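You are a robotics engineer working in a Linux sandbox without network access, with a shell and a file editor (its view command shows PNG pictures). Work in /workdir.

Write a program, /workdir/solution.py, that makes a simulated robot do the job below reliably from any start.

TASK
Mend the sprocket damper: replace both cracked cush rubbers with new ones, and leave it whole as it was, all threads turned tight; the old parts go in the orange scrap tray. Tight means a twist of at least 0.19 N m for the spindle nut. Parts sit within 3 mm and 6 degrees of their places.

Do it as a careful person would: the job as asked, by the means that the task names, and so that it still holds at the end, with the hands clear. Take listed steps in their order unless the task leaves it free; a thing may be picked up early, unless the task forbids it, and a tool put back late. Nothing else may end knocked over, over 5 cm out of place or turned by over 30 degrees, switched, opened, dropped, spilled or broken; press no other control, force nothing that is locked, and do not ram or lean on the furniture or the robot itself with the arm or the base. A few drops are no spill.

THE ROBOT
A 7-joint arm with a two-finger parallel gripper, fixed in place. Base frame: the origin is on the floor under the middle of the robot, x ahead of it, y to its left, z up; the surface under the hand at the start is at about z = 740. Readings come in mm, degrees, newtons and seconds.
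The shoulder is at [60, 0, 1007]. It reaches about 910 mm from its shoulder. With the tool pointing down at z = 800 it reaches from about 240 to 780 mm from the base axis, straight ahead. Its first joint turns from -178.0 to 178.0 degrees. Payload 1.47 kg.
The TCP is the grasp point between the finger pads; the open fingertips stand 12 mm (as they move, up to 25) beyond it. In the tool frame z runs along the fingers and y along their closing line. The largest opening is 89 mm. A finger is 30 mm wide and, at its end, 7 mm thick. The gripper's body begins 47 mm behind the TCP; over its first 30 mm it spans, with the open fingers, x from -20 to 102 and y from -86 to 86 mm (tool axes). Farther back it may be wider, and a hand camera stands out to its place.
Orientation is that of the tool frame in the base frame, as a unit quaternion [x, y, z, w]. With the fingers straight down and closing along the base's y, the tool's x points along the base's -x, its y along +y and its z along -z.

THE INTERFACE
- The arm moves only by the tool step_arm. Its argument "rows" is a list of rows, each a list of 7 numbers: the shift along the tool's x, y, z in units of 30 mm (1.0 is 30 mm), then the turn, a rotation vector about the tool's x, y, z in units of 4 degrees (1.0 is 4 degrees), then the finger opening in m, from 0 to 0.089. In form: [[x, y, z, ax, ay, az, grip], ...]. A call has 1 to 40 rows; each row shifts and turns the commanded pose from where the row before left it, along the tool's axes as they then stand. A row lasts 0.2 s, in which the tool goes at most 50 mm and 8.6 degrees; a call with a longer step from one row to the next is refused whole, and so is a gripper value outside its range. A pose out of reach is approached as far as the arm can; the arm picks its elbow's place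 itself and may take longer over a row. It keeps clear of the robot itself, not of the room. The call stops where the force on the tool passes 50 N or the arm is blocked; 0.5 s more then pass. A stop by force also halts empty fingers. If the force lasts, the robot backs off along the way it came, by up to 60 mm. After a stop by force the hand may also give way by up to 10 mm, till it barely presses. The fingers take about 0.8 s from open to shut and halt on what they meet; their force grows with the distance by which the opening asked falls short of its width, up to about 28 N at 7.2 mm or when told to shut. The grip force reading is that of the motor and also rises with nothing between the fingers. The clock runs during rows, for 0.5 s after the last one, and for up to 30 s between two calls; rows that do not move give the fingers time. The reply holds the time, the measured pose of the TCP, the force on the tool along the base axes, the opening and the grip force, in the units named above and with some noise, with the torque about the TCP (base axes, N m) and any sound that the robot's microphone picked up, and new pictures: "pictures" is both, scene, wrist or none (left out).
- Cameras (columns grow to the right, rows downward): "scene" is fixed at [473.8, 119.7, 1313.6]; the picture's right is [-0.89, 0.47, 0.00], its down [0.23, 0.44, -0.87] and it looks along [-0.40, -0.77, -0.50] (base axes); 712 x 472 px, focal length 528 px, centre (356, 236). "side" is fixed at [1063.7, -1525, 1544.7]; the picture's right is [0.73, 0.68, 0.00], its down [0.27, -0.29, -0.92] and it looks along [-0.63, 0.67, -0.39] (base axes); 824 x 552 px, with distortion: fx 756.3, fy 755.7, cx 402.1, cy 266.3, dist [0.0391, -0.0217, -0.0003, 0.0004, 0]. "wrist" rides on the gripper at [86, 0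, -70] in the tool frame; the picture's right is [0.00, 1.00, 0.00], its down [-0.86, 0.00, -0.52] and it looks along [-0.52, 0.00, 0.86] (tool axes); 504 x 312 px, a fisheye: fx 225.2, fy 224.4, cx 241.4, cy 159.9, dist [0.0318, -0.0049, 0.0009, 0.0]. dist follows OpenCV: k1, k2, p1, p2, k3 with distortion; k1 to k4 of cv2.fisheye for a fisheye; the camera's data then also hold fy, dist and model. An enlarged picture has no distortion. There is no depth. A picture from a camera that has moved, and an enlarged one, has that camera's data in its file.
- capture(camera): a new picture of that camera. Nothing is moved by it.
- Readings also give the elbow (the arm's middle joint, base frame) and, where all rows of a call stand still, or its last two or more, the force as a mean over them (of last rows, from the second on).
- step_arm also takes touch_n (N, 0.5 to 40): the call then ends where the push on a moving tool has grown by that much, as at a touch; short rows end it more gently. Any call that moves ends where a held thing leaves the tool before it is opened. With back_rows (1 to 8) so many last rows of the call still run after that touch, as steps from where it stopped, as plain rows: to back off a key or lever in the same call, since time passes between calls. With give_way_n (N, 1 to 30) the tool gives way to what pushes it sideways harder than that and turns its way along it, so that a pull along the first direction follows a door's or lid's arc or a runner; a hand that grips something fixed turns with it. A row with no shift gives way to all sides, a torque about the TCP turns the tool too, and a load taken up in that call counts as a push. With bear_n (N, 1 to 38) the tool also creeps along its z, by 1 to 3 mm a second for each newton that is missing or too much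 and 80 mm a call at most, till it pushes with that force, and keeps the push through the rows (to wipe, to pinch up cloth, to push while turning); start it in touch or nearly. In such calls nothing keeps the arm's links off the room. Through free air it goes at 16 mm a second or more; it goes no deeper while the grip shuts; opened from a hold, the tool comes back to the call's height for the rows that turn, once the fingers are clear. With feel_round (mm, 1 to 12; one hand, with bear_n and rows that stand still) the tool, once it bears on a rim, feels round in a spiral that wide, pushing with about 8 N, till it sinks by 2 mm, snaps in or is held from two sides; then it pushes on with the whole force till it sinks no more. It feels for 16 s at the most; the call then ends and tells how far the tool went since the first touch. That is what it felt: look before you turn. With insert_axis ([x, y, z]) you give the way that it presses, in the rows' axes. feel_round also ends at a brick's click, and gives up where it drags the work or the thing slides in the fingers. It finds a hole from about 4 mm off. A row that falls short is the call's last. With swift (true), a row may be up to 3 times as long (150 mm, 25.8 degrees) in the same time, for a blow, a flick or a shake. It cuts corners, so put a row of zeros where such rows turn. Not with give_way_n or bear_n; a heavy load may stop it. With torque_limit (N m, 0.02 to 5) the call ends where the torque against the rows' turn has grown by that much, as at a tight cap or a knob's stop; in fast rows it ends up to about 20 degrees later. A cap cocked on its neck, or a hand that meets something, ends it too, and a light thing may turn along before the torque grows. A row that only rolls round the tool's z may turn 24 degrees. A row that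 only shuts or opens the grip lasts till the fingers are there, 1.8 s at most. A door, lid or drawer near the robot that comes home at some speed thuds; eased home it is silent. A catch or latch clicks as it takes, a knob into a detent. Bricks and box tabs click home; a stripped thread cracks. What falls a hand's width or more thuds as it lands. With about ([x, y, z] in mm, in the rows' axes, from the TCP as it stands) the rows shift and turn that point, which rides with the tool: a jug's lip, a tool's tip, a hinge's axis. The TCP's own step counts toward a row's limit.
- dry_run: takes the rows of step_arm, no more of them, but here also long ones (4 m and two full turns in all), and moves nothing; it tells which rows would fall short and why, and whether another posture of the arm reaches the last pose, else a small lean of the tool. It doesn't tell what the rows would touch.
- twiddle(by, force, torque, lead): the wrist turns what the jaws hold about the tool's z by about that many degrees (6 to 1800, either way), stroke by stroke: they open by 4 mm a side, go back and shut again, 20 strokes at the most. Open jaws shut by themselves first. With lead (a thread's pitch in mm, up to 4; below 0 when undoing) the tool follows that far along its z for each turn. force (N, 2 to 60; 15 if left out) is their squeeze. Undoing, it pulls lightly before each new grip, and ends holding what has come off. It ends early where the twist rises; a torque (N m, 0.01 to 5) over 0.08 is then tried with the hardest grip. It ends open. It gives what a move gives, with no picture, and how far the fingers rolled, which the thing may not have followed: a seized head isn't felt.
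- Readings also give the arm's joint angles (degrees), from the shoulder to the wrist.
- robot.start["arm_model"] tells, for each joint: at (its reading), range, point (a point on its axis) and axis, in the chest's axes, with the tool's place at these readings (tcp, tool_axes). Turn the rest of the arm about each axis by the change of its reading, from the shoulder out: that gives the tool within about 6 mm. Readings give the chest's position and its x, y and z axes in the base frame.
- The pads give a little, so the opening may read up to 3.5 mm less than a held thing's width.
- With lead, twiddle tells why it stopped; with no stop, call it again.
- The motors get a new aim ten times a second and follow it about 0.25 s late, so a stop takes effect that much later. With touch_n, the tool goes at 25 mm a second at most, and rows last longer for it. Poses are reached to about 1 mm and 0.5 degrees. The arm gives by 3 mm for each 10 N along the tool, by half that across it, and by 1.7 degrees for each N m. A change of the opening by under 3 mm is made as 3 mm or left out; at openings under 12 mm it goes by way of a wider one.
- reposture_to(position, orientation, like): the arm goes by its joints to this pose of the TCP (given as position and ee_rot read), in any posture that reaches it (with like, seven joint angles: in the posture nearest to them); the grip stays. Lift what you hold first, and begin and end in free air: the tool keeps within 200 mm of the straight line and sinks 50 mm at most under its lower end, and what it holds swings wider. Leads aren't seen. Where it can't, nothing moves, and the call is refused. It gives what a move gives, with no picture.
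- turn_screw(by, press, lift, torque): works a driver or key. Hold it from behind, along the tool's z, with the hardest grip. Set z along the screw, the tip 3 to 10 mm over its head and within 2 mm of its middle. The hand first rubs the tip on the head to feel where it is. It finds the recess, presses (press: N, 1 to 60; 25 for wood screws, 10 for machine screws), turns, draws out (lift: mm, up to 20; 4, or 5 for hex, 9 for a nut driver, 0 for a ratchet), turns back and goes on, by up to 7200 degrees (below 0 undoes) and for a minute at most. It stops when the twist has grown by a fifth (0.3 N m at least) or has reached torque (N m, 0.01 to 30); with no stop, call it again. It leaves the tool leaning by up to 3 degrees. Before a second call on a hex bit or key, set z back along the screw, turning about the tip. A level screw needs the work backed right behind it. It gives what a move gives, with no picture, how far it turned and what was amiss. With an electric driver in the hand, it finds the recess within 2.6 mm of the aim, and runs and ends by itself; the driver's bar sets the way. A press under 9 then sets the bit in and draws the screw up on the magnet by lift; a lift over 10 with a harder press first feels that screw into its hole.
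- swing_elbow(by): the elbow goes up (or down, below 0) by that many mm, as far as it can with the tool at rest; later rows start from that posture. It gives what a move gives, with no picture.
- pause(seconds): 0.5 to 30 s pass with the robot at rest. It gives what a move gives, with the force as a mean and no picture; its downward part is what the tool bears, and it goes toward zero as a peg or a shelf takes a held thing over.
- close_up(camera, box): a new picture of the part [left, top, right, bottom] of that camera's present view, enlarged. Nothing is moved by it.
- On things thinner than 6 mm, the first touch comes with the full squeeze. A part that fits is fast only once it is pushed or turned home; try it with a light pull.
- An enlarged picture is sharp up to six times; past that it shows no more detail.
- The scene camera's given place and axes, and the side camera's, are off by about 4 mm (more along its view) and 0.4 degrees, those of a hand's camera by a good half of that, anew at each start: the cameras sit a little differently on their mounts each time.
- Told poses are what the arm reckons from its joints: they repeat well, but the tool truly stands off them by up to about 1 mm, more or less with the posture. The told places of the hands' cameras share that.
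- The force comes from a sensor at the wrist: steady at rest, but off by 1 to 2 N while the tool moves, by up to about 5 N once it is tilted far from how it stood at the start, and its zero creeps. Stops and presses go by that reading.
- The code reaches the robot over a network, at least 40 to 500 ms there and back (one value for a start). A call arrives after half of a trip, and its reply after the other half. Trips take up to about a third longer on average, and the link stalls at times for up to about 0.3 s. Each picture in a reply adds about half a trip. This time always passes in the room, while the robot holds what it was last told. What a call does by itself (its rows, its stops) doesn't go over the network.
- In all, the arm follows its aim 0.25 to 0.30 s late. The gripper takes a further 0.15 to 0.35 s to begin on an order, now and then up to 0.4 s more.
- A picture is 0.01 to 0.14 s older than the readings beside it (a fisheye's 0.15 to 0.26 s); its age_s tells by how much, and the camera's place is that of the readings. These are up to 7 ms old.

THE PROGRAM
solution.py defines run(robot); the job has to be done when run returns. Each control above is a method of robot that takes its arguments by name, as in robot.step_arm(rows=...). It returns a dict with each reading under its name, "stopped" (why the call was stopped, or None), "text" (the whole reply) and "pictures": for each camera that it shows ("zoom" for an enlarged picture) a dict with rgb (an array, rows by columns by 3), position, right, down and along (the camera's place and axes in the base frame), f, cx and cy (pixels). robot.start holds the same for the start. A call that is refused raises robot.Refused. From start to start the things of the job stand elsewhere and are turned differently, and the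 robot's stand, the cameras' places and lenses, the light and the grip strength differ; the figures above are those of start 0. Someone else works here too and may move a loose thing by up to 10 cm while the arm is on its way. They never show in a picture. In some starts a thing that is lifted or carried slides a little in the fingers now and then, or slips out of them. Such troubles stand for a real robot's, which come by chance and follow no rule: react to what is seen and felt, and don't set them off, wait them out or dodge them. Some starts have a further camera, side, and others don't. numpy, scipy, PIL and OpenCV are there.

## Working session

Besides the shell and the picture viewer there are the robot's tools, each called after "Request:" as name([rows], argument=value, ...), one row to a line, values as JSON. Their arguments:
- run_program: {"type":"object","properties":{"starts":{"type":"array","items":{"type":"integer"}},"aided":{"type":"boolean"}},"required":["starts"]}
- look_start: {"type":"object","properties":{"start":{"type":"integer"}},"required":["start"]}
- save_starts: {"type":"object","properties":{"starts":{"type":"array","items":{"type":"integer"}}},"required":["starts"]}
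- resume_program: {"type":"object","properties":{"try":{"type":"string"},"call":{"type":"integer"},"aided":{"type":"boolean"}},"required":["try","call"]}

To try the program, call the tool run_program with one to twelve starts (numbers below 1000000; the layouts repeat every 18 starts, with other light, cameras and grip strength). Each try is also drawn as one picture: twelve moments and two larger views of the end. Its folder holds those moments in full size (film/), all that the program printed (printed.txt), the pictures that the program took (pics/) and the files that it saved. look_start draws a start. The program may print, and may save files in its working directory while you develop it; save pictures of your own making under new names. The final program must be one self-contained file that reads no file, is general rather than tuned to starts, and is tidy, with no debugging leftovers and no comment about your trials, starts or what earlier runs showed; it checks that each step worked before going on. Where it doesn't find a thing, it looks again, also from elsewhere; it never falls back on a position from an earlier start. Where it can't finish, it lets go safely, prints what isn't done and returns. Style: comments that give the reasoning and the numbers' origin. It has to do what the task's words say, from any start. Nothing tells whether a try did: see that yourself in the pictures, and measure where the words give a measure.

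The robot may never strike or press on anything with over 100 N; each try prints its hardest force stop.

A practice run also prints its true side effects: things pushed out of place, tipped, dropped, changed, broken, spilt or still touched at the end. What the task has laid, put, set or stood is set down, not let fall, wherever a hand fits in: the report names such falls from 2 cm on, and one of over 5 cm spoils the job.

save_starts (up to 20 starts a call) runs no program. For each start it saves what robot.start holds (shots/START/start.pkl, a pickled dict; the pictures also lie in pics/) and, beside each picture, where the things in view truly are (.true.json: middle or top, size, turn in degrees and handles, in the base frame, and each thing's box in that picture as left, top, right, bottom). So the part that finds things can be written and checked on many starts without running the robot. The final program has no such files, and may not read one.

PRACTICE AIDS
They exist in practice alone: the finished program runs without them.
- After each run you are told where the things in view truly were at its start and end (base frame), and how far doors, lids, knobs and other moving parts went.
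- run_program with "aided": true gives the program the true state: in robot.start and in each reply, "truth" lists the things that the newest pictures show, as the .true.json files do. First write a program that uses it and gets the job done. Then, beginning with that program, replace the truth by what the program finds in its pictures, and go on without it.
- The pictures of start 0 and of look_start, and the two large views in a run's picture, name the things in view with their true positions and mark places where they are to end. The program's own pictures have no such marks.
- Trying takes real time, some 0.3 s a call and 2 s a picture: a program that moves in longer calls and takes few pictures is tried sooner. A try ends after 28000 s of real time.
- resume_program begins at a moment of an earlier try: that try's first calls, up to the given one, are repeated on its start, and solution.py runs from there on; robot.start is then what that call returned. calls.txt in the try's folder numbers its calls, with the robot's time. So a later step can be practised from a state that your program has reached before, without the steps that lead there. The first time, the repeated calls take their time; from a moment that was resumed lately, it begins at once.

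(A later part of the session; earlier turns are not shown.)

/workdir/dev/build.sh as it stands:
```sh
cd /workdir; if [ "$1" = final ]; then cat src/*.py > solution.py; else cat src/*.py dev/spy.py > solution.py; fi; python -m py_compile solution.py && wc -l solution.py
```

Request:
run_program(starts=[129,7], aided=true)

```text
start 129: the program ran to its end; ended at 1765 s after 647 calls; force stops 0; side effects: none; picture: runs/061_start129/film.png
truly, at the start (base frame, mm): black cush rubber middle [408.0, -61.0, 753.0], turned -42.0 degrees; black cush rubber middle [535.0, -322.0, 819.0], turned 135.0 degrees; black cush rubber middle [492.0, -157.0, 753.0], turned -136.0 degrees; black cush rubber middle [452.0, -309.0, 819.0], turned 135.0 degrees; sprocket carrier middle [492.0, -329.0, 840.0], turned 135.0 degrees; wheel spacer middle [492.0, -329.0, 874.0], turned 135.0 degrees; spindle washer middle [492.0, -329.0, 884.0], turned 135.0 degrees; spindle nut middle [492.0, -329.0, 893.0], turned 135.0 degrees; cracked cush rubber middle [498.0, -285.0, 819.0], turned 135.0 degrees; w scrap top [350.0, -186.0, 744.0], turned 138.0 degrees; orange scrap tray middle [350.0, -186.0, 755.0], turned 138.0 degrees; sprocket damper leaflet middle [327.0, -454.0, 873.0], turned 137.0 degrees
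truly, at the end (base frame, mm): black cush rubber middle [512.0, -368.0, 819.0], turned -8.0 degrees; black cush rubber middle [535.0, -322.0, 819.0], turned 135.0 degrees; black cush rubber middle [499.0, -286.0, 819.0], turned -157.0 degrees; black cush rubber middle [452.0, -309.0, 819.0], turned 135.0 degrees; sprocket carrier middle [492.0, -329.0, 840.0], turned 135.0 degrees; wheel spacer middle [492.0, -329.0, 874.0], turned -80.0 degrees; spindle washer middle [491.0, -329.0, 884.0], turned -133.0 degrees; spindle nut middle [492.0, -329.0, 893.0], turned -112.0 degrees; cracked cush rubber middle [349.0, -154.0, 757.0], turned 129.0 degrees; cracked cush rubber middle [370.0, -203.0, 757.0], turned -137.0 degrees; w scrap top [351.0, -183.0, 744.0], turned 137.0 degrees; orange scrap tray middle [351.0, -183.0, 755.0], turned 137.0 degrees; sprocket damper leaflet middle [325.0, -456.0, 873.0], turned 137.0 degrees
nut: DROP
nut: something is in the way
washer: DROP
washer: the fingers shut to 0.0 mm
washer: stopped in row 2: the held thing left the tool; the commanded pose is now the measured one
spacer: DROP
washer: DROP
nut: DROP
nut: the fingers did not come down beside it
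Done: both rubbers are replaced, the nut is tight, and the old rubbers are in the tray.

start 7: the program ran to its end; ended at 2051 s after 780 calls; force stops 0; side effects: none; picture: runs/061_start7/film.png
truly, at the start (base frame, mm): black cush rubber middle [291.0, 327.0, 753.0], turned 165.0 degrees; black cush rubber middle [399.0, 506.0, 819.0], turned -90.0 degrees; black cush rubber middle [244.0, 215.0, 753.0], turned 167.0 degrees; black cush rubber middle [449.0, 438.0, 819.0], turned -90.0 degrees; sprocket carrier middle [435.0, 480.0, 840.0], turned -90.0 degrees; wheel spacer middle [435.0, 480.0, 874.0], turned -90.0 degrees; spindle washer middle [435.0, 480.0, 884.0], turned -90.0 degrees; spindle nut middle [435.0, 480.0, 893.0], turned -90.0 degrees; cracked cush rubber middle [399.0, 454.0, 819.0], turned -90.0 degrees; w scrap top [448.0, 292.0, 744.0], turned 123.0 degrees
truly, at the end (base frame, mm): black cush rubber middle [449.0, 522.0, 819.0], turned 177.0 degrees; black cush rubber middle [399.0, 506.0, 819.0], turned -90.0 degrees; black cush rubber middle [400.0, 454.0, 819.0], turned -166.0 degrees; black cush rubber middle [449.0, 438.0, 819.0], turned -90.0 degrees; sprocket carrier middle [435.0, 480.0, 840.0], turned -90.0 degrees; wheel spacer middle [435.0, 480.0, 874.0], turned -69.0 degrees; spindle washer middle [435.0, 480.0, 884.0], turned -106.0 degrees; spindle nut middle [435.0, 480.0, 893.0], turned 4.0 degrees; cracked cush rubber middle [444.0, 266.0, 757.0], turned -160.0 degrees; cracked cush rubber middle [412.0, 315.0, 757.0], turned -121.0 degrees; w scrap top [443.0, 297.0, 744.0], turned 122.0 degrees; orange scrap tray middle [443.0, 297.0, 755.0], turned 122.0 degrees; sprocket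 damper leaflet middle [651.0, 524.0, 873.0], turned -90.0 degrees
nut: the arm fell short of its aim
washer: DROP
washer: the fingers shut to 0.0 mm
washer: the fingers shut to 0.0 mm
washer: stopped in row 2: the held thing left the tool; the commanded pose is now the measured one
washer: it slipped out of the fingers
spacer: DROP
spacer: the fingers did not come down beside it
carrier: it slipped out of the fingers
washer: DROP
nut: DROP
nut: it slipped out of the fingers
Done: both rubbers are replaced, the nut is tight, and the old rubbers are in the tray.
```

```bash
cd /workdir && grep -n -B6 -A3 "fell short" runs/061_start7/log.txt | cut -c1-260; sh dev/build.sh final && awk 'length>120' solution.py | wc -l; grep -n -i "truth\|pickle\|open(\|debug\|start [0-9]\|trial\|earlier run" solution.py; python -m pyflakes solution.py 2>&1 | head; mkdir -p dev/src_v5 && cp src/*.py dev/src_v5/ && cp solution.py dev/final_062.py && md5sum solution.py; diff dev/final_056.py solution.py
```

```text
33-      #35 t239 step 2  [534.1, 514.1, 955.2] F [-0.2, 0.0, -0.4] gap 23.9 27.8 q1 -4 q7 25.0 ez 1172  
34-      #36 t246 step 31 {'touch_n': 3} [535.5, 516.1, 810.4] F [-0.1, -0.1, -0.4] gap 23.9 28.3 q1 -4 q7 25.1 ez 1114 row 31: TOUCH now lies on the row's line, as far along as th 
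35-  DROP nut behind [535.1 516.2 782.9]
36-      #37 t247 step 1  [535.5, 516.3, 810.4] F [-0.2, 0.0, 0.3] gap 40.3 0.0 q1 -4 q7 25.0 ez 1110  
37-      #38 t249 step 5  [535.5, 516.3, 810.4] F [-0.3, 0.0, 0.1] gap 40.3 0.2 q1 -4 q7 25.0 ez 1110  
38-      #39 t254 step 9 {'touch_n': 10} [541.7, 522.4, 910.4] F [0.0, -0.3, -0.3] gap 40.3 0.1 q1 -1 q7 23.5 ez 1073  out of reach, approached as far as the arm can: row 6 (row 6: the arm is stretched; short by 7.0 mm and 0.0 degrees)
39:!! nut: the arm fell short of its aim
40-      #40 t256 step 5 {'touch_n': 20} [541.6, 522.4, 954.9] F [0.0, 0.0, -0.3] gap 40.3 0.0 q1 -1 q7 23.1 ez 1166  
41-> find nut #40 t256
42-> hunt nut #40 t256
1658 solution.py
0
python3.13: No module named pyflakes
b0b59fabba54ee3e42ce578f5c151aef  solution.py
520a521
> MOST_LEAN = 32  # the camera still clears the bench by 20 mm at this lean
537c538
<     side += [(x, y, -47) for x in (-28, 0, 28) for y in range(0, 53, 13)]
---
>     side += list(product((-28, 0, 28), range(0, 53, 13), (-47, -70, -95)))
568a570,577
> def drawn_in(position, lean=MOST_LEAN):
>     """The position, or the nearest one at its height that is reached with that much outward lean.
>     The arm reaches less far high up than down at the bench."""
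>     up, out = WRIST_LENGTH * unit(lean)
>     reach = np.sqrt(STRETCH ** 2 - (position[2] + up - SHOULDER[2]) ** 2) + out
>     return position - at(unit(azimuth(position)), 0) * max(norm((position - SHOULDER)[:2]) - reach, 0)
> 
> 
667c676
<         self.move(position, heading, lean, step=25)
---
>         self.move(drawn_in(position), heading, lean, step=25)
711c720
<         if self.position[2] < z - 1 and self.move(at(self.aim, z), lean=lean, step=step, touch=touch):
---
>         if self.position[2] < z - 1 and self.move(drawn_in(at(self.aim, z)), lean=lean, step=step, touch=touch):
727,729c736,737
<     def feel_in(self, push, spiral):
<         """Bear down and feel round until the held part sinks in."""
<         self.send([np.zeros(6)] * 10, bear_n=push, feel_round=spiral)
---
>     def bear(self, rows, push, **options):
>         self.send(rows, bear_n=push, **options)
732a741,744
>     def feel_in(self, push, spiral):
>         """Bear down and feel round until the held part sinks in."""
>         self.bear([np.zeros(6)] * 10, push, feel_round=spiral)
> 
735,736c747
<         self.send(self.rows_to(self.aim + at(shift, 0), *heading_and_lean(self.aim_rotation), 3), bear_n=push)
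<         self.take_over_pose()
---
>         self.bear(self.rows_to(self.aim + at(shift, 0), *heading_and_lean(self.aim_rotation), 3), push)
992c1003
<                      & (norm(spots - SHOULDER[:2]) < STRETCH + 50)]
---
>                      & (norm(spots - SHOULDER[:2]) < STRETCH + 150)]
1000d1010
< MOST_LEAN = 32             # the camera still clears the bench by 20 mm at this lean
1041c1051
<             self.cross(*self.tool_pose(at(point, max(point[2], self.bench_z + TRAVEL)), heading))
---
>             self.cross(*self.tool_pose(drawn_in(at(point, max(point[2], self.bench_z + TRAVEL))), heading))
1178c1188
<                 self.hand.travel(at(stand, bench.z + TRAVEL), azimuth(stand))
---
>                 self.hand.travel(drawn_in(at(stand, bench.z + TRAVEL), 20), azimuth(stand))
1193c1203,1204
<         """Pictures of a place from three sides; the hand stands back a little, so as not to hide it."""
---
>         """Pictures of a place from three sides; the hand stands back a little, so as not to hide it.
>         A far place is looked at from nearer in, so that the leaning hand points at it."""
1202c1213
<             hand.travel(at(point[:2] + radius / 3 * unit(heading), z), heading)
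---
>             hand.travel(drawn_in(at(point[:2] + radius / 3 * unit(heading), z), 20), heading)
1258c1269,1270
<                 if score > 0.45:
---
>                 # Heights are seen to 3 mm, so a match that is sunk into the bench is some other, lower part.
>                 if score > 0.45 and middle[2] - kind.solid.depth(rotation) > bench.z - 6:
1376,1377c1388,1390
<         # The washer is so thin that only level fingertips catch it.
<         if room < 2 or self.misses > 2 or kind is WASHER and reaching_lean(part.pose[:3] + hand.offset).any():
---
>         # Far out the hand leans, and the corner of a finger, 15 mm from its middle, may meet the bench too soon.
>         dip = 15 * np.sin(np.radians(norm(hand.tool_pose(part.pose[:3], heading)[2])))
>         if room < 2 or self.misses > 2 or dip > kind.tips:
1442c1455
<         leans = [LEVEL] + [size * at(unit(way), 0) for size in (12, 24) for way in range(0, 360, 45)]
---
>         leans = [LEVEL] + [size * at(unit(way), 0) for size in (8, 16, 24, MOST_LEAN) for way in range(0, 360, 45)]
1445c1458,1459
<             start = top - finger_reach(0) * rotation[:, 2]
---
>             # Leaning fingertips touch with their lowest edge, which is put in the middle to catch in the bore.
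>             start = top - rotation @ [*(np.sign(rotation[2, :2].round(1)) * (-13, -5)), finger_reach(0)]
```

Request:
run_program(starts=[184,185,186,187,188,189,190,191,192,193,194,195])

```text
start 184: the program ran to its end; ended at 908 s after 308 calls; force stops 0; side effects: none; picture: runs/062_start184/film.png
truly, at the start (base frame, mm): black cush rubber middle [-41.0, -548.0, 753.0], turned 71.0 degrees; black cush rubber middle [145.0, -561.0, 819.0], turned -135.0 degrees; black cush rubber middle [-128.0, -630.0, 753.0], turned 127.0 degrees; black cush rubber middle [132.0, -644.0, 819.0], turned -135.0 degrees; sprocket carrier middle [152.0, -605.0, 840.0], turned -135.0 degrees; wheel spacer middle [152.0, -605.0, 874.0], turned -135.0 degrees; spindle washer middle [152.0, -605.0, 884.0], turned -135.0 degrees; spindle nut middle [152.0, -605.0, 893.0], turned -135.0 degrees; cracked cush rubber middle [191.0, -585.0, 819.0], turned -135.0 degrees; cracked cush rubber middle [109.0, -598.0, 819.0], turned -135.0 degrees; w scrap top [35.0, -743.0, 744.0], turned -146.0 degrees
truly, at the end (base frame, mm): black cush rubber middle [192.0, -585.0, 819.0], turned 41.0 degrees; black cush rubber middle [145.0, -561.0, 819.0], turned -135.0 degrees; black cush rubber middle [109.0, -598.0, 819.0], turned 92.0 degrees; black cush rubber middle [132.0, -644.0, 819.0], turned -135.0 degrees; sprocket carrier middle [152.0, -604.0, 840.0], turned -135.0 degrees; wheel spacer middle [152.0, -605.0, 874.0], turned -91.0 degrees; spindle washer middle [152.0, -605.0, 884.0], turned 136.0 degrees; spindle nut middle [152.0, -605.0, 893.0], turned 24.0 degrees; cracked cush rubber middle [47.0, -714.0, 757.0], turned -45.0 degrees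; cracked cush rubber middle [3.0, -743.0, 757.0], turned -70.0 degrees; w scrap top [35.0, -744.0, 744.0], turned -146.0 degrees; orange scrap tray middle [35.0, -744.0, 755.0], turned -146.0 degrees; sprocket damper leaflet middle [306.0, -745.0, 873.0], turned -135.0 degrees
Done: both rubbers are replaced, the nut is tight, and the old rubbers are in the tray.

start 185: the program ran to its end; ended at 907 s after 306 calls; force stops 0; side effects: none; picture: runs/062_start185/film.png
truly, at the start (base frame, mm): black cush rubber middle [228.0, -327.0, 753.0], turned 54.0 degrees; black cush rubber middle [506.0, -400.0, 819.0], turned 180.0 degrees; black cush rubber middle [284.0, -313.0, 753.0], turned 163.0 degrees; black cush rubber middle [438.0, -449.0, 819.0], turned 180.0 degrees; sprocket carrier middle [480.0, -435.0, 840.0], turned 180.0 degrees; wheel spacer middle [480.0, -435.0, 874.0], turned 180.0 degrees; spindle washer middle [480.0, -435.0, 884.0], turned 180.0 degrees; spindle nut middle [480.0, -435.0, 893.0], turned 180.0 degrees; cracked cush rubber middle [454.0, -399.0, 819.0], turned 180.0 degrees; w scrap top [276.0, -471.0, 744.0], turned 168.0 degrees
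truly, at the end (base frame, mm): black cush rubber middle [523.0, -449.0, 819.0], turned 32.0 degrees; black cush rubber middle [506.0, -400.0, 819.0], turned 180.0 degrees; black cush rubber middle [455.0, -400.0, 819.0], turned -32.0 degrees; black cush rubber middle [438.0, -449.0, 819.0], turned 180.0 degrees; sprocket carrier middle [480.0, -435.0, 840.0], turned -180.0 degrees; wheel spacer middle [480.0, -435.0, 874.0], turned -177.0 degrees; spindle washer middle [480.0, -435.0, 884.0], turned -132.0 degrees; spindle nut middle [480.0, -435.0, 893.0], turned -67.0 degrees; cracked cush rubber middle [245.0, -463.0, 757.0], turned -28.0 degrees; cracked cush rubber middle [300.0, -476.0, 757.0], turned 9.0 degrees; w scrap top [276.0, -471.0, 744.0], turned 168.0 degrees; orange scrap tray middle [276.0, -471.0, 755.0], turned 168.0 degrees; sprocket damper leaflet middle [519.0, -652.0, 873.0], turned -180.0 degrees
Done: both rubbers are replaced, the nut is tight, and the old rubbers are in the tray.

start 186: the program ran to its end; ended at 919 s after 321 calls; force stops 0; side effects: none; picture: runs/062_start186/film.png
truly, at the start (base frame, mm): black cush rubber middle [431.0, 4.0, 753.0], turned 173.0 degrees; black cush rubber middle [549.0, 256.0, 819.0], turned -90.0 degrees; black cush rubber middle [437.0, 262.0, 753.0], turned 141.0 degrees; black cush rubber middle [599.0, 188.0, 819.0], turned -90.0 degrees; sprocket carrier middle [585.0, 230.0, 840.0], turned -90.0 degrees; wheel spacer middle [585.0, 230.0, 874.0], turned -90.0 degrees; spindle washer middle [585.0, 230.0, 884.0], turned -90.0 degrees; spindle nut middle [585.0, 230.0, 893.0], turned -90.0 degrees; cracked cush rubber middle [599.0, 272.0, 819.0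], turned -90.0 degrees; cracked cush rubber middle [549.0, 204.0, 819.0], turned -90.0 degrees; w scrap top [586.0, 35.0, 744.0], turned -79.0 degrees
truly, at the end (base frame, mm): black cush rubber middle [599.0, 272.0, 819.0], turned 175.0 degrees; black cush rubber middle [549.0, 256.0, 819.0], turned -90.0 degrees; black cush rubber middle [550.0, 204.0, 819.0], turned -72.0 degrees; black cush rubber middle [599.0, 188.0, 819.0], turned -90.0 degrees; sprocket carrier middle [585.0, 230.0, 840.0], turned -90.0 degrees; wheel spacer middle [585.0, 230.0, 874.0], turned -131.0 degrees; spindle washer middle [585.0, 230.0, 884.0], turned 123.0 degrees; spindle nut middle [585.0, 230.0, 893.0], turned 89.0 degrees; cracked cush rubber middle [594.0, 9.0, 757.0], turned 88.0 degrees; cracked cush rubber middle [583.0, 61.0, 757.0], turned -55.0 degrees; w scrap top [586.0, 35.0, 744.0], turned -79.0 degrees; orange scrap tray middle [586.0, 35.0, 755.0], turned -79.0 degrees; sprocket damper leaflet middle [793.0, 236.0, 873.0], turned -89.0 degrees
nut: the fingers shut to 0.0 mm
Done: both rubbers are replaced, the nut is tight, and the old rubbers are in the tray.

start 187: the program ran to its end; ended at 921 s after 307 calls; force stops 0; side effects: none; picture: runs/062_start187/film.png
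truly, at the start (base frame, mm): black cush rubber middle [291.0, 327.0, 753.0], turned 165.0 degrees; black cush rubber middle [399.0, 506.0, 819.0], turned -90.0 degrees; black cush rubber middle [244.0, 215.0, 753.0], turned 167.0 degrees; black cush rubber middle [449.0, 438.0, 819.0], turned -90.0 degrees; sprocket carrier middle [435.0, 480.0, 840.0], turned -90.0 degrees; wheel spacer middle [435.0, 480.0, 874.0], turned -90.0 degrees; spindle washer middle [435.0, 480.0, 884.0], turned -90.0 degrees; spindle nut middle [435.0, 480.0, 893.0], turned -90.0 degrees; cracked cush rubber middle [449.0, 522.0, 819.0], turned -90.0 degrees; cracked cush rubber middle [399.0, 454.0, 819.0], turned -90.0 degrees; w scrap top [448.0, 292.0, 744.0], turned 123.0 degrees
truly, at the end (base frame, mm): black cush rubber middle [449.0, 522.0, 819.0], turned 141.0 degrees; black cush rubber middle [399.0, 506.0, 819.0], turned -90.0 degrees; black cush rubber middle [400.0, 454.0, 819.0], turned 133.0 degrees; black cush rubber middle [449.0, 438.0, 819.0], turned -90.0 degrees; sprocket carrier middle [435.0, 480.0, 840.0], turned -90.0 degrees; wheel spacer middle [435.0, 479.0, 874.0], turned -89.0 degrees; spindle washer middle [435.0, 480.0, 884.0], turned -96.0 degrees; spindle nut middle [435.0, 480.0, 893.0], turned 2.0 degrees; cracked cush rubber middle [462.0, 270.0, 757.0], turned 106.0 degrees; cracked cush rubber middle [435.0, 317.0, 757.0], turned -31.0 degrees; w scrap top [448.0, 292.0, 744.0], turned 123.0 degrees; orange scrap tray middle [448.0, 292.0, 755.0], turned 123.0 degrees; sprocket damper leaflet middle [647.0, 525.0, 873.0], turned -90.0 degrees
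Done: both rubbers are replaced, the nut is tight, and the old rubbers are in the tray.

start 188: the program ran to its end; ended at 955 s after 303 calls; force stops 0; side effects: none; picture: runs/062_start188/film.png
truly, at the start (base frame, mm): black cush rubber middle [276.0, 302.0, 753.0], turned 135.0 degrees; black cush rubber middle [399.0, 506.0, 819.0], turned -90.0 degrees; black cush rubber middle [272.0, 422.0, 753.0], turned 170.0 degrees; black cush rubber middle [449.0, 438.0, 819.0], turned -90.0 degrees; sprocket carrier middle [435.0, 480.0, 840.0], turned -90.0 degrees; wheel spacer middle [435.0, 480.0, 874.0], turned -90.0 degrees; spindle washer middle [435.0, 480.0, 884.0], turned -90.0 degrees; spindle nut middle [435.0, 480.0, 893.0], turned -90.0 degrees; cracked cush rubber middle [399.0, 454.0, 819.0], turned -90.0 degrees; w scrap top [437.0, 254.0, 744.0], turned -88.0 degrees; orange scrap tray middle [437.0, 254.0, 755.0], turned -88.0 degrees
truly, at the end (base frame, mm): black cush rubber middle [449.0, 522.0, 819.0], turned 146.0 degrees; black cush rubber middle [400.0, 506.0, 819.0], turned -90.0 degrees; black cush rubber middle [399.0, 454.0, 819.0], turned 136.0 degrees; black cush rubber middle [449.0, 438.0, 819.0], turned -90.0 degrees; sprocket carrier middle [435.0, 480.0, 840.0], turned -91.0 degrees; wheel spacer middle [435.0, 479.0, 874.0], turned -120.0 degrees; spindle washer middle [435.0, 480.0, 884.0], turned -30.0 degrees; spindle nut middle [435.0, 480.0, 893.0], turned -107.0 degrees; cracked cush rubber middle [440.0, 226.0, 757.0], turned 76.0 degrees; cracked cush rubber middle [438.0, 283.0, 757.0], turned -66.0 degrees; w scrap top [437.0, 254.0, 744.0], turned -88.0 degrees; orange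 scrap tray middle [437.0, 254.0, 755.0], turned -88.0 degrees; sprocket damper leaflet middle [635.0, 479.0, 873.0], turned -88.0 degrees
Done: both rubbers are replaced, the nut is tight, and the old rubbers are in the tray.

start 189: the program ran to its end; ended at 917 s after 296 calls; force stops 0; side effects: none; picture: runs/062_start189/film.png
truly, at the start (base frame, mm): black cush rubber middle [324.0, 432.0, 753.0], turned -77.0 degrees; black cush rubber middle [44.0, 549.0, 819.0], turned 0.0 degrees; black cush rubber middle [158.0, 460.0, 753.0], turned -71.0 degrees; black cush rubber middle [112.0, 599.0, 819.0], turned 0.0 degrees; sprocket carrier middle [70.0, 585.0, 840.0], turned 0.0 degrees; wheel spacer middle [70.0, 585.0, 874.0], turned 0.0 degrees; spindle washer middle [70.0, 585.0, 884.0], turned 0.0 degrees; spindle nut middle [70.0, 585.0, 893.0], turned 0.0 degrees; cracked cush rubber middle [28.0, 599.0, 819.0], turned 0.0 degrees; cracked cush rubber middle [96.0, 549.0, 819.0], turned 0.0 degrees; w scrap top [281.0, 559.0, 744.0], turned -131.0 degrees; orange scrap tray middle [281.0, 559.0, 755.0], turned -131.0 degrees; sprocket damper leaflet middle [70.0, 801.0, 873.0], turned 0.0 degrees
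truly, at the end (base frame, mm): black cush rubber middle [96.0, 550.0, 819.0], turned -59.0 degrees; black cush rubber middle [44.0, 549.0, 819.0], turned 0.0 degrees; black cush rubber middle [28.0, 599.0, 819.0], turned -52.0 degrees; black cush rubber middle [112.0, 599.0, 819.0], turned 0.0 degrees; sprocket carrier middle [70.0, 585.0, 840.0], turned 0.0 degrees; wheel spacer middle [70.0, 585.0, 874.0], turned -28.0 degrees; spindle washer middle [70.0, 585.0, 884.0], turned 6.0 degrees; spindle nut middle [70.0, 585.0, 893.0], turned 97.0 degrees; cracked cush rubber middle [262.0, 540.0, 757.0], turned 95.0 degrees; cracked cush rubber middle [297.0, 580.0, 757.0], turned 75.0 degrees; w scrap top [281.0, 559.0, 744.0], turned -131.0 degrees; orange scrap tray middle [281.0, 559.0, 755.0], turned -131.0 degrees; sprocket damper leaflet middle [70.0, 801.0, 873.0], turned 0.0 degrees
Done: both rubbers are replaced, the nut is tight, and the old rubbers are in the tray.

start 190: the program ran to its end; ended at 857 s after 301 calls; force stops 0; side effects: none; picture: runs/062_start190/film.png
truly, at the start (base frame, mm): black cush rubber middle [496.0, 107.0, 753.0], turned -139.0 degrees; black cush rubber middle [549.0, 256.0, 819.0], turned -90.0 degrees; black cush rubber middle [658.0, 126.0, 753.0], turned 6.0 degrees; sprocket carrier middle [585.0, 230.0, 840.0], turned -90.0 degrees; wheel spacer middle [585.0, 230.0, 874.0], turned -90.0 degrees; spindle washer middle [585.0, 230.0, 884.0], turned -90.0 degrees; spindle nut middle [585.0, 230.0, 893.0], turned -90.0 degrees; cracked cush rubber middle [599.0, 272.0, 819.0], turned -90.0 degrees; cracked cush rubber middle [549.0, 204.0, 819.0], turned -90.0 degrees; w scrap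 top [605.0, 6.0, 744.0], turned -104.0 degrees
truly, at the end (base frame, mm): black cush rubber middle [598.0, 272.0, 819.0], turned -169.0 degrees; black cush rubber middle [549.0, 256.0, 819.0], turned -90.0 degrees; black cush rubber middle [549.0, 204.0, 819.0], turned -81.0 degrees; sprocket carrier middle [585.0, 230.0, 840.0], turned -90.0 degrees; wheel spacer middle [585.0, 229.0, 874.0], turned -90.0 degrees; spindle washer middle [585.0, 230.0, 884.0], turned -102.0 degrees; spindle nut middle [585.0, 230.0, 893.0], turned 8.0 degrees; cracked cush rubber middle [599.0, -20.0, 757.0], turned 61.0 degrees; cracked cush rubber middle [613.0, 32.0, 757.0], turned -80.0 degrees; w scrap top [605.0, 6.0, 744.0], turned -104.0 degrees; orange scrap tray middle [605.0, 6.0, 755.0], turned -104.0 degrees; sprocket damper leaflet middle [794.0, 265.0, 873.0], turned -88.0 degrees
Done: both rubbers are replaced, the nut is tight, and the old rubbers are in the tray.

start 191: the program ran to its end; ended at 859 s after 308 calls; force stops 0; side effects: none; picture: runs/062_start191/film.png
truly, at the start (base frame, mm): black cush rubber middle [435.0, 201.0, 753.0], turned -90.0 degrees; black cush rubber middle [656.0, 150.0, 819.0], turned 180.0 degrees; black cush rubber middle [469.0, 267.0, 753.0], turned 115.0 degrees; black cush rubber middle [588.0, 101.0, 819.0], turned 180.0 degrees; sprocket carrier middle [630.0, 115.0, 840.0], turned 180.0 degrees; wheel spacer middle [630.0, 115.0, 874.0], turned 180.0 degrees; spindle washer middle [630.0, 115.0, 884.0], turned 180.0 degrees; spindle nut middle [630.0, 115.0, 893.0], turned 180.0 degrees; cracked cush rubber middle [672.0, 101.0, 819.0], turned 180.0 degrees; cracked cush rubber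 middle [604.0, 150.0, 819.0], turned 180.0 degrees; w scrap top [445.0, 91.0, 744.0], turned -173.0 degrees; orange scrap tray middle [445.0, 91.0, 755.0], turned -173.0 degrees; sprocket damper leaflet middle [645.0, -89.0, 873.0], turned 178.0 degrees
truly, at the end (base frame, mm): black cush rubber middle [605.0, 151.0, 819.0], turned -18.0 degrees; black cush rubber middle [656.0, 150.0, 819.0], turned 180.0 degrees; black cush rubber middle [673.0, 102.0, 819.0], turned 91.0 degrees; black cush rubber middle [588.0, 101.0, 819.0], turned 180.0 degrees; sprocket carrier middle [630.0, 115.0, 840.0], turned -180.0 degrees; wheel spacer middle [629.0, 115.0, 874.0], turned 178.0 degrees; spindle washer middle [630.0, 115.0, 884.0], turned 124.0 degrees; spindle nut middle [630.0, 115.0, 893.0], turned 34.0 degrees; cracked cush rubber middle [475.0, 95.0, 757.0], turned -179.0 degrees; cracked cush rubber middle [422.0, 87.0, 757.0], turned -91.0 degrees; w scrap top [445.0, 91.0, 744.0], turned -173.0 degrees; orange scrap tray middle [445.0, 91.0, 755.0], turned -173.0 degrees; sprocket damper leaflet middle [645.0, -89.0, 873.0], turned 178.0 degrees
Done: both rubbers are replaced, the nut is tight, and the old rubbers are in the tray.

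start 192: the program ran to its end; ended at 1064 s after 354 calls; force stops 0; side effects: none; picture: runs/062_start192/film.png
truly, at the start (base frame, mm): black cush rubber middle [388.0, -40.0, 753.0], turned 107.0 degrees; black cush rubber middle [535.0, -322.0, 819.0], turned 135.0 degrees; black cush rubber middle [423.0, -80.0, 753.0], turned -134.0 degrees; black cush rubber middle [452.0, -309.0, 819.0], turned 135.0 degrees; sprocket carrier middle [492.0, -329.0, 840.0], turned 135.0 degrees; wheel spacer middle [492.0, -329.0, 874.0], turned 135.0 degrees; spindle washer middle [492.0, -329.0, 884.0], turned 135.0 degrees; spindle nut middle [492.0, -329.0, 893.0], turned 135.0 degrees; cracked cush rubber middle [498.0, -285.0, 819.0], turned 135.0 degrees; w scrap top [356.0, -173.0, 744.0], turned 140.0 degrees; sprocket damper leaflet middle [349.0, -487.0, 873.0], turned 135.0 degrees; orange scrap tray middle [356.0, -173.0, 755.0], turned 140.0 degrees
truly, at the end (base frame, mm): black cush rubber middle [511.0, -368.0, 819.0], turned 141.0 degrees; black cush rubber middle [535.0, -322.0, 819.0], turned 135.0 degrees; black cush rubber middle [499.0, -286.0, 819.0], turned 170.0 degrees; black cush rubber middle [452.0, -309.0, 819.0], turned 135.0 degrees; sprocket carrier middle [491.0, -329.0, 840.0], turned 134.0 degrees; wheel spacer middle [491.0, -329.0, 874.0], turned -168.0 degrees; spindle washer middle [491.0, -329.0, 884.0], turned 0.0 degrees; spindle nut middle [492.0, -329.0, 893.0], turned -72.0 degrees; cracked cush rubber middle [340.0, -159.0, 757.0], turned 127.0 degrees; cracked cush rubber middle [377.0, -191.0, 757.0], turned -135.0 degrees; w scrap top [356.0, -173.0, 744.0], turned 140.0 degrees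; orange scrap tray middle [356.0, -173.0, 755.0], turned 140.0 degrees; sprocket damper leaflet middle [349.0, -487.0, 873.0], turned 135.0 degrees
carrier: it slipped out of the fingers
spacer: it slipped out of the fingers
Done: both rubbers are replaced, the nut is tight, and the old rubbers are in the tray.

start 193: the program ran to its end; ended at 938 s after 307 calls; force stops 0; side effects: none; picture: runs/062_start193/film.png
truly, at the start (base frame, mm): black cush rubber middle [348.0, 343.0, 753.0], turned -135.0 degrees; black cush rubber middle [449.0, 356.0, 819.0], turned -90.0 degrees; black cush rubber middle [323.0, 153.0, 753.0], turned -39.0 degrees; black cush rubber middle [499.0, 288.0, 819.0], turned -90.0 degrees; sprocket carrier middle [485.0, 330.0, 840.0], turned -90.0 degrees; wheel spacer middle [485.0, 330.0, 874.0], turned -90.0 degrees; spindle washer middle [485.0, 330.0, 884.0], turned -90.0 degrees; spindle nut middle [485.0, 330.0, 893.0], turned -90.0 degrees; cracked cush rubber middle [499.0, 372.0, 819.0], turned -90.0 degrees; cracked cush rubber middle [449.0, 304.0, 819.0], turned -90.0 degrees; w scrap top [461.0, 143.0, 744.0], turned 111.0 degrees; orange scrap tray middle [461.0, 143.0, 755.0], turned 111.0 degrees; sprocket damper leaflet middle [699.0, 314.0, 873.0], turned -91.0 degrees
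truly, at the end (base frame, mm): black cush rubber middle [450.0, 305.0, 819.0], turned 116.0 degrees; black cush rubber middle [450.0, 356.0, 819.0], turned -90.0 degrees; black cush rubber middle [499.0, 372.0, 819.0], turned -48.0 degrees; black cush rubber middle [499.0, 288.0, 819.0], turned -90.0 degrees; sprocket carrier middle [485.0, 330.0, 840.0], turned -91.0 degrees; wheel spacer middle [485.0, 330.0, 874.0], turned -52.0 degrees; spindle washer middle [485.0, 330.0, 884.0], turned 56.0 degrees; spindle nut middle [485.0, 330.0, 893.0], turned 134.0 degrees; cracked cush rubber middle [473.0, 121.0, 757.0], turned -84.0 degrees; cracked cush rubber middle [443.0, 166.0, 757.0], turned 15.0 degrees; w scrap top [461.0, 143.0, 744.0], turned 111.0 degrees; orange scrap tray middle [461.0, 143.0, 755.0], turned 111.0 degrees; sprocket damper leaflet middle [699.0, 314.0, 873.0], turned -91.0 degrees
Done: both rubbers are replaced, the nut is tight, and the old rubbers are in the tray.

start 194: the program ran to its end; ended at 897 s after 304 calls; force stops 0; side effects: none; picture: runs/062_start194/film.png
truly, at the start (base frame, mm): black cush rubber middle [47.0, -606.0, 753.0], turned 17.0 degrees; black cush rubber middle [216.0, -561.0, 819.0], turned -135.0 degrees; black cush rubber middle [-66.0, -697.0, 753.0], turned -89.0 degrees; black cush rubber middle [203.0, -644.0, 819.0], turned -135.0 degrees; sprocket carrier middle [223.0, -604.0, 840.0], turned -135.0 degrees; wheel spacer middle [223.0, -604.0, 874.0], turned -135.0 degrees; spindle washer middle [223.0, -604.0, 884.0], turned -135.0 degrees; spindle nut middle [223.0, -604.0, 893.0], turned -135.0 degrees; cracked cush rubber middle [262.0, -584.0, 819.0],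 turned -135.0 degrees; cracked cush rubber middle [180.0, -598.0, 819.0], turned -135.0 degrees; w scrap top [62.0, -756.0, 744.0], turned -43.0 degrees
truly, at the end (base frame, mm): black cush rubber middle [262.0, -585.0, 819.0], turned -19.0 degrees; black cush rubber middle [216.0, -561.0, 819.0], turned -135.0 degrees; black cush rubber middle [179.0, -598.0, 819.0], turned -28.0 degrees; black cush rubber middle [203.0, -644.0, 819.0], turned -135.0 degrees; sprocket carrier middle [223.0, -604.0, 840.0], turned -135.0 degrees; wheel spacer middle [223.0, -604.0, 874.0], turned -135.0 degrees; spindle washer middle [223.0, -605.0, 884.0], turned -154.0 degrees; spindle nut middle [223.0, -604.0, 893.0], turned 32.0 degrees; cracked cush rubber middle [58.0, -723.0, 757.0], turned -45.0 degrees; cracked cush rubber middle [97.0, -761.0, 757.0], turned -65.0 degrees; w scrap top [63.0, -756.0, 744.0], turned -43.0 degrees; orange scrap tray middle [63.0, -756.0, 755.0], turned -43.0 degrees; sprocket damper leaflet middle [347.0, -773.0, 873.0], turned -137.0 degrees
Done: both rubbers are replaced, the nut is tight, and the old rubbers are in the tray.

start 195: the program ran to its end; ended at 983 s after 333 calls; force stops 0; side effects: none; picture: runs/062_start195/film.png
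truly, at the start (base frame, mm): black cush rubber middle [665.0, 247.0, 753.0], turned 84.0 degrees; black cush rubber middle [656.0, 150.0, 819.0], turned 180.0 degrees; black cush rubber middle [500.0, 211.0, 753.0], turned 103.0 degrees; black cush rubber middle [588.0, 101.0, 819.0], turned 180.0 degrees; sprocket carrier middle [630.0, 115.0, 840.0], turned 180.0 degrees; wheel spacer middle [630.0, 115.0, 874.0], turned 180.0 degrees; spindle washer middle [630.0, 115.0, 884.0], turned 180.0 degrees; spindle nut middle [630.0, 115.0, 893.0], turned 180.0 degrees; cracked cush rubber middle [672.0, 101.0, 819.0], turned 180.0 degrees; cracked cush rubber middle [604.0, 150.0, 819.0], turned 180.0 degrees; w scrap top [441.0, 94.0, 744.0], turned 16.0 degrees; sprocket damper leaflet middle [618.0, -98.0, 873.0], turned 180.0 degrees; orange scrap tray middle [441.0, 94.0, 755.0], turned 16.0 degrees
truly, at the end (base frame, mm): black cush rubber middle [605.0, 151.0, 819.0], turned 174.0 degrees; black cush rubber middle [656.0, 150.0, 819.0], turned 180.0 degrees; black cush rubber middle [672.0, 101.0, 819.0], turned 113.0 degrees; black cush rubber middle [588.0, 101.0, 819.0], turned 180.0 degrees; sprocket carrier middle [630.0, 115.0, 840.0], turned 179.0 degrees; wheel spacer middle [630.0, 115.0, 874.0], turned 153.0 degrees; spindle washer middle [630.0, 115.0, 884.0], turned 93.0 degrees; spindle nut middle [630.0, 115.0, 893.0], turned -86.0 degrees; cracked cush rubber middle [469.0, 102.0, 757.0], turned -175.0 degrees; cracked cush rubber middle [417.0, 86.0, 757.0], turned 39.0 degrees; w scrap top [441.0, 94.0, 744.0], turned 16.0 degrees; orange scrap tray middle [441.0, 94.0, 755.0], turned 16.0 degrees; sprocket damper leaflet middle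 [618.0, -98.0, 873.0], turned 180.0 degrees
washer: it slipped out of the fingers
Done: both rubbers are replaced, the nut is tight, and the old rubbers are in the tray.
```

```bash
cd /workdir && md5sum solution.py dev/final_062.py runs/062_start195/solution.py && python -m py_compile solution.py && echo compiles; awk 'length>120' solution.py | wc -l; grep -n -i "truth\|pickle\|open(\|imread\|imwrite\|debug" solution.py; for s in $(seq 184 195); do echo "$s: $(tr '\n' '|' < runs/062_start$s/printed.txt | cut -c1-170)"; done; echo; grep -c "torque" runs/062_start192/calls.txt; grep "twiddle" runs/062_start192/calls.txt | tail -3 | cut -c1-260
```

```text
b0b59fabba54ee3e42ce578f5c151aef  solution.py
b0b59fabba54ee3e42ce578f5c151aef  dev/final_062.py
b0b59fabba54ee3e42ce578f5c151aef  runs/062_start195/solution.py
compiles
0
184: Done: both rubbers are replaced, the nut is tight, and the old rubbers are in the tray.|
185: Done: both rubbers are replaced, the nut is tight, and the old rubbers are in the tray.|
186: nut: the fingers shut to 0.0 mm|Done: both rubbers are replaced, the nut is tight, and the old rubbers are in the tray.|
187: Done: both rubbers are replaced, the nut is tight, and the old rubbers are in the tray.|
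188: Done: both rubbers are replaced, the nut is tight, and the old rubbers are in the tray.|
189: Done: both rubbers are replaced, the nut is tight, and the old rubbers are in the tray.|
190: Done: both rubbers are replaced, the nut is tight, and the old rubbers are in the tray.|
191: Done: both rubbers are replaced, the nut is tight, and the old rubbers are in the tray.|
192: carrier: it slipped out of the fingers|spacer: it slipped out of the fingers|Done: both rubbers are replaced, the nut is tight, and the old rubbers are in the tray.|
193: Done: both rubbers are replaced, the nut is tight, and the old rubbers are in the tray.|
194: Done: both rubbers are replaced, the nut is tight, and the old rubbers are in the tray.|
195: washer: it slipped out of the fingers|Done: both rubbers are replaced, the nut is tight, and the old rubbers are in the tray.|

0
336 930.7 s twiddle
337 982.0 s twiddle
338 1042.0 s twiddle
```

View /workdir/runs/062_start192/film.png

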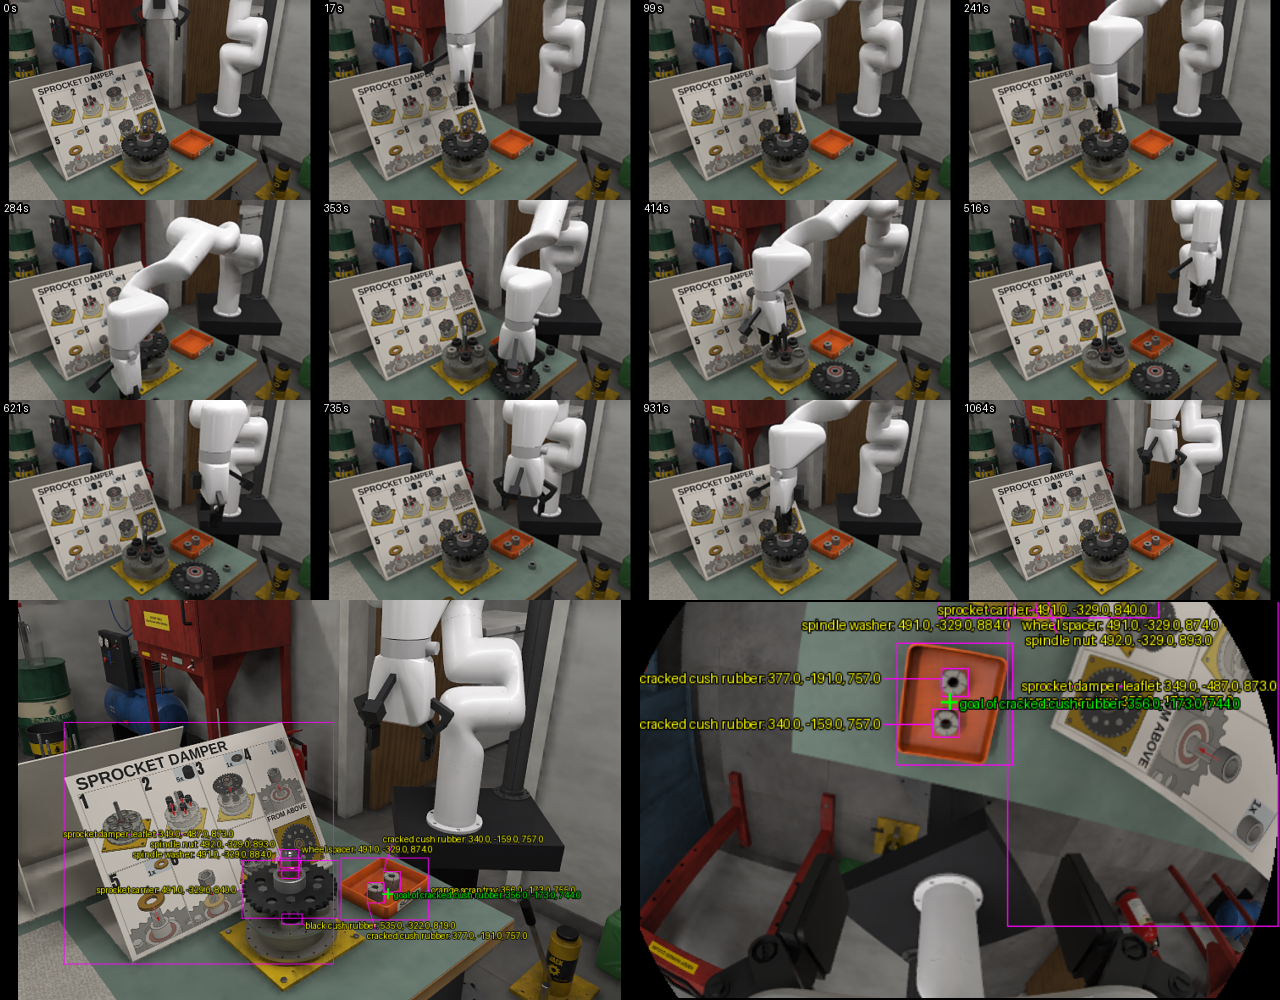

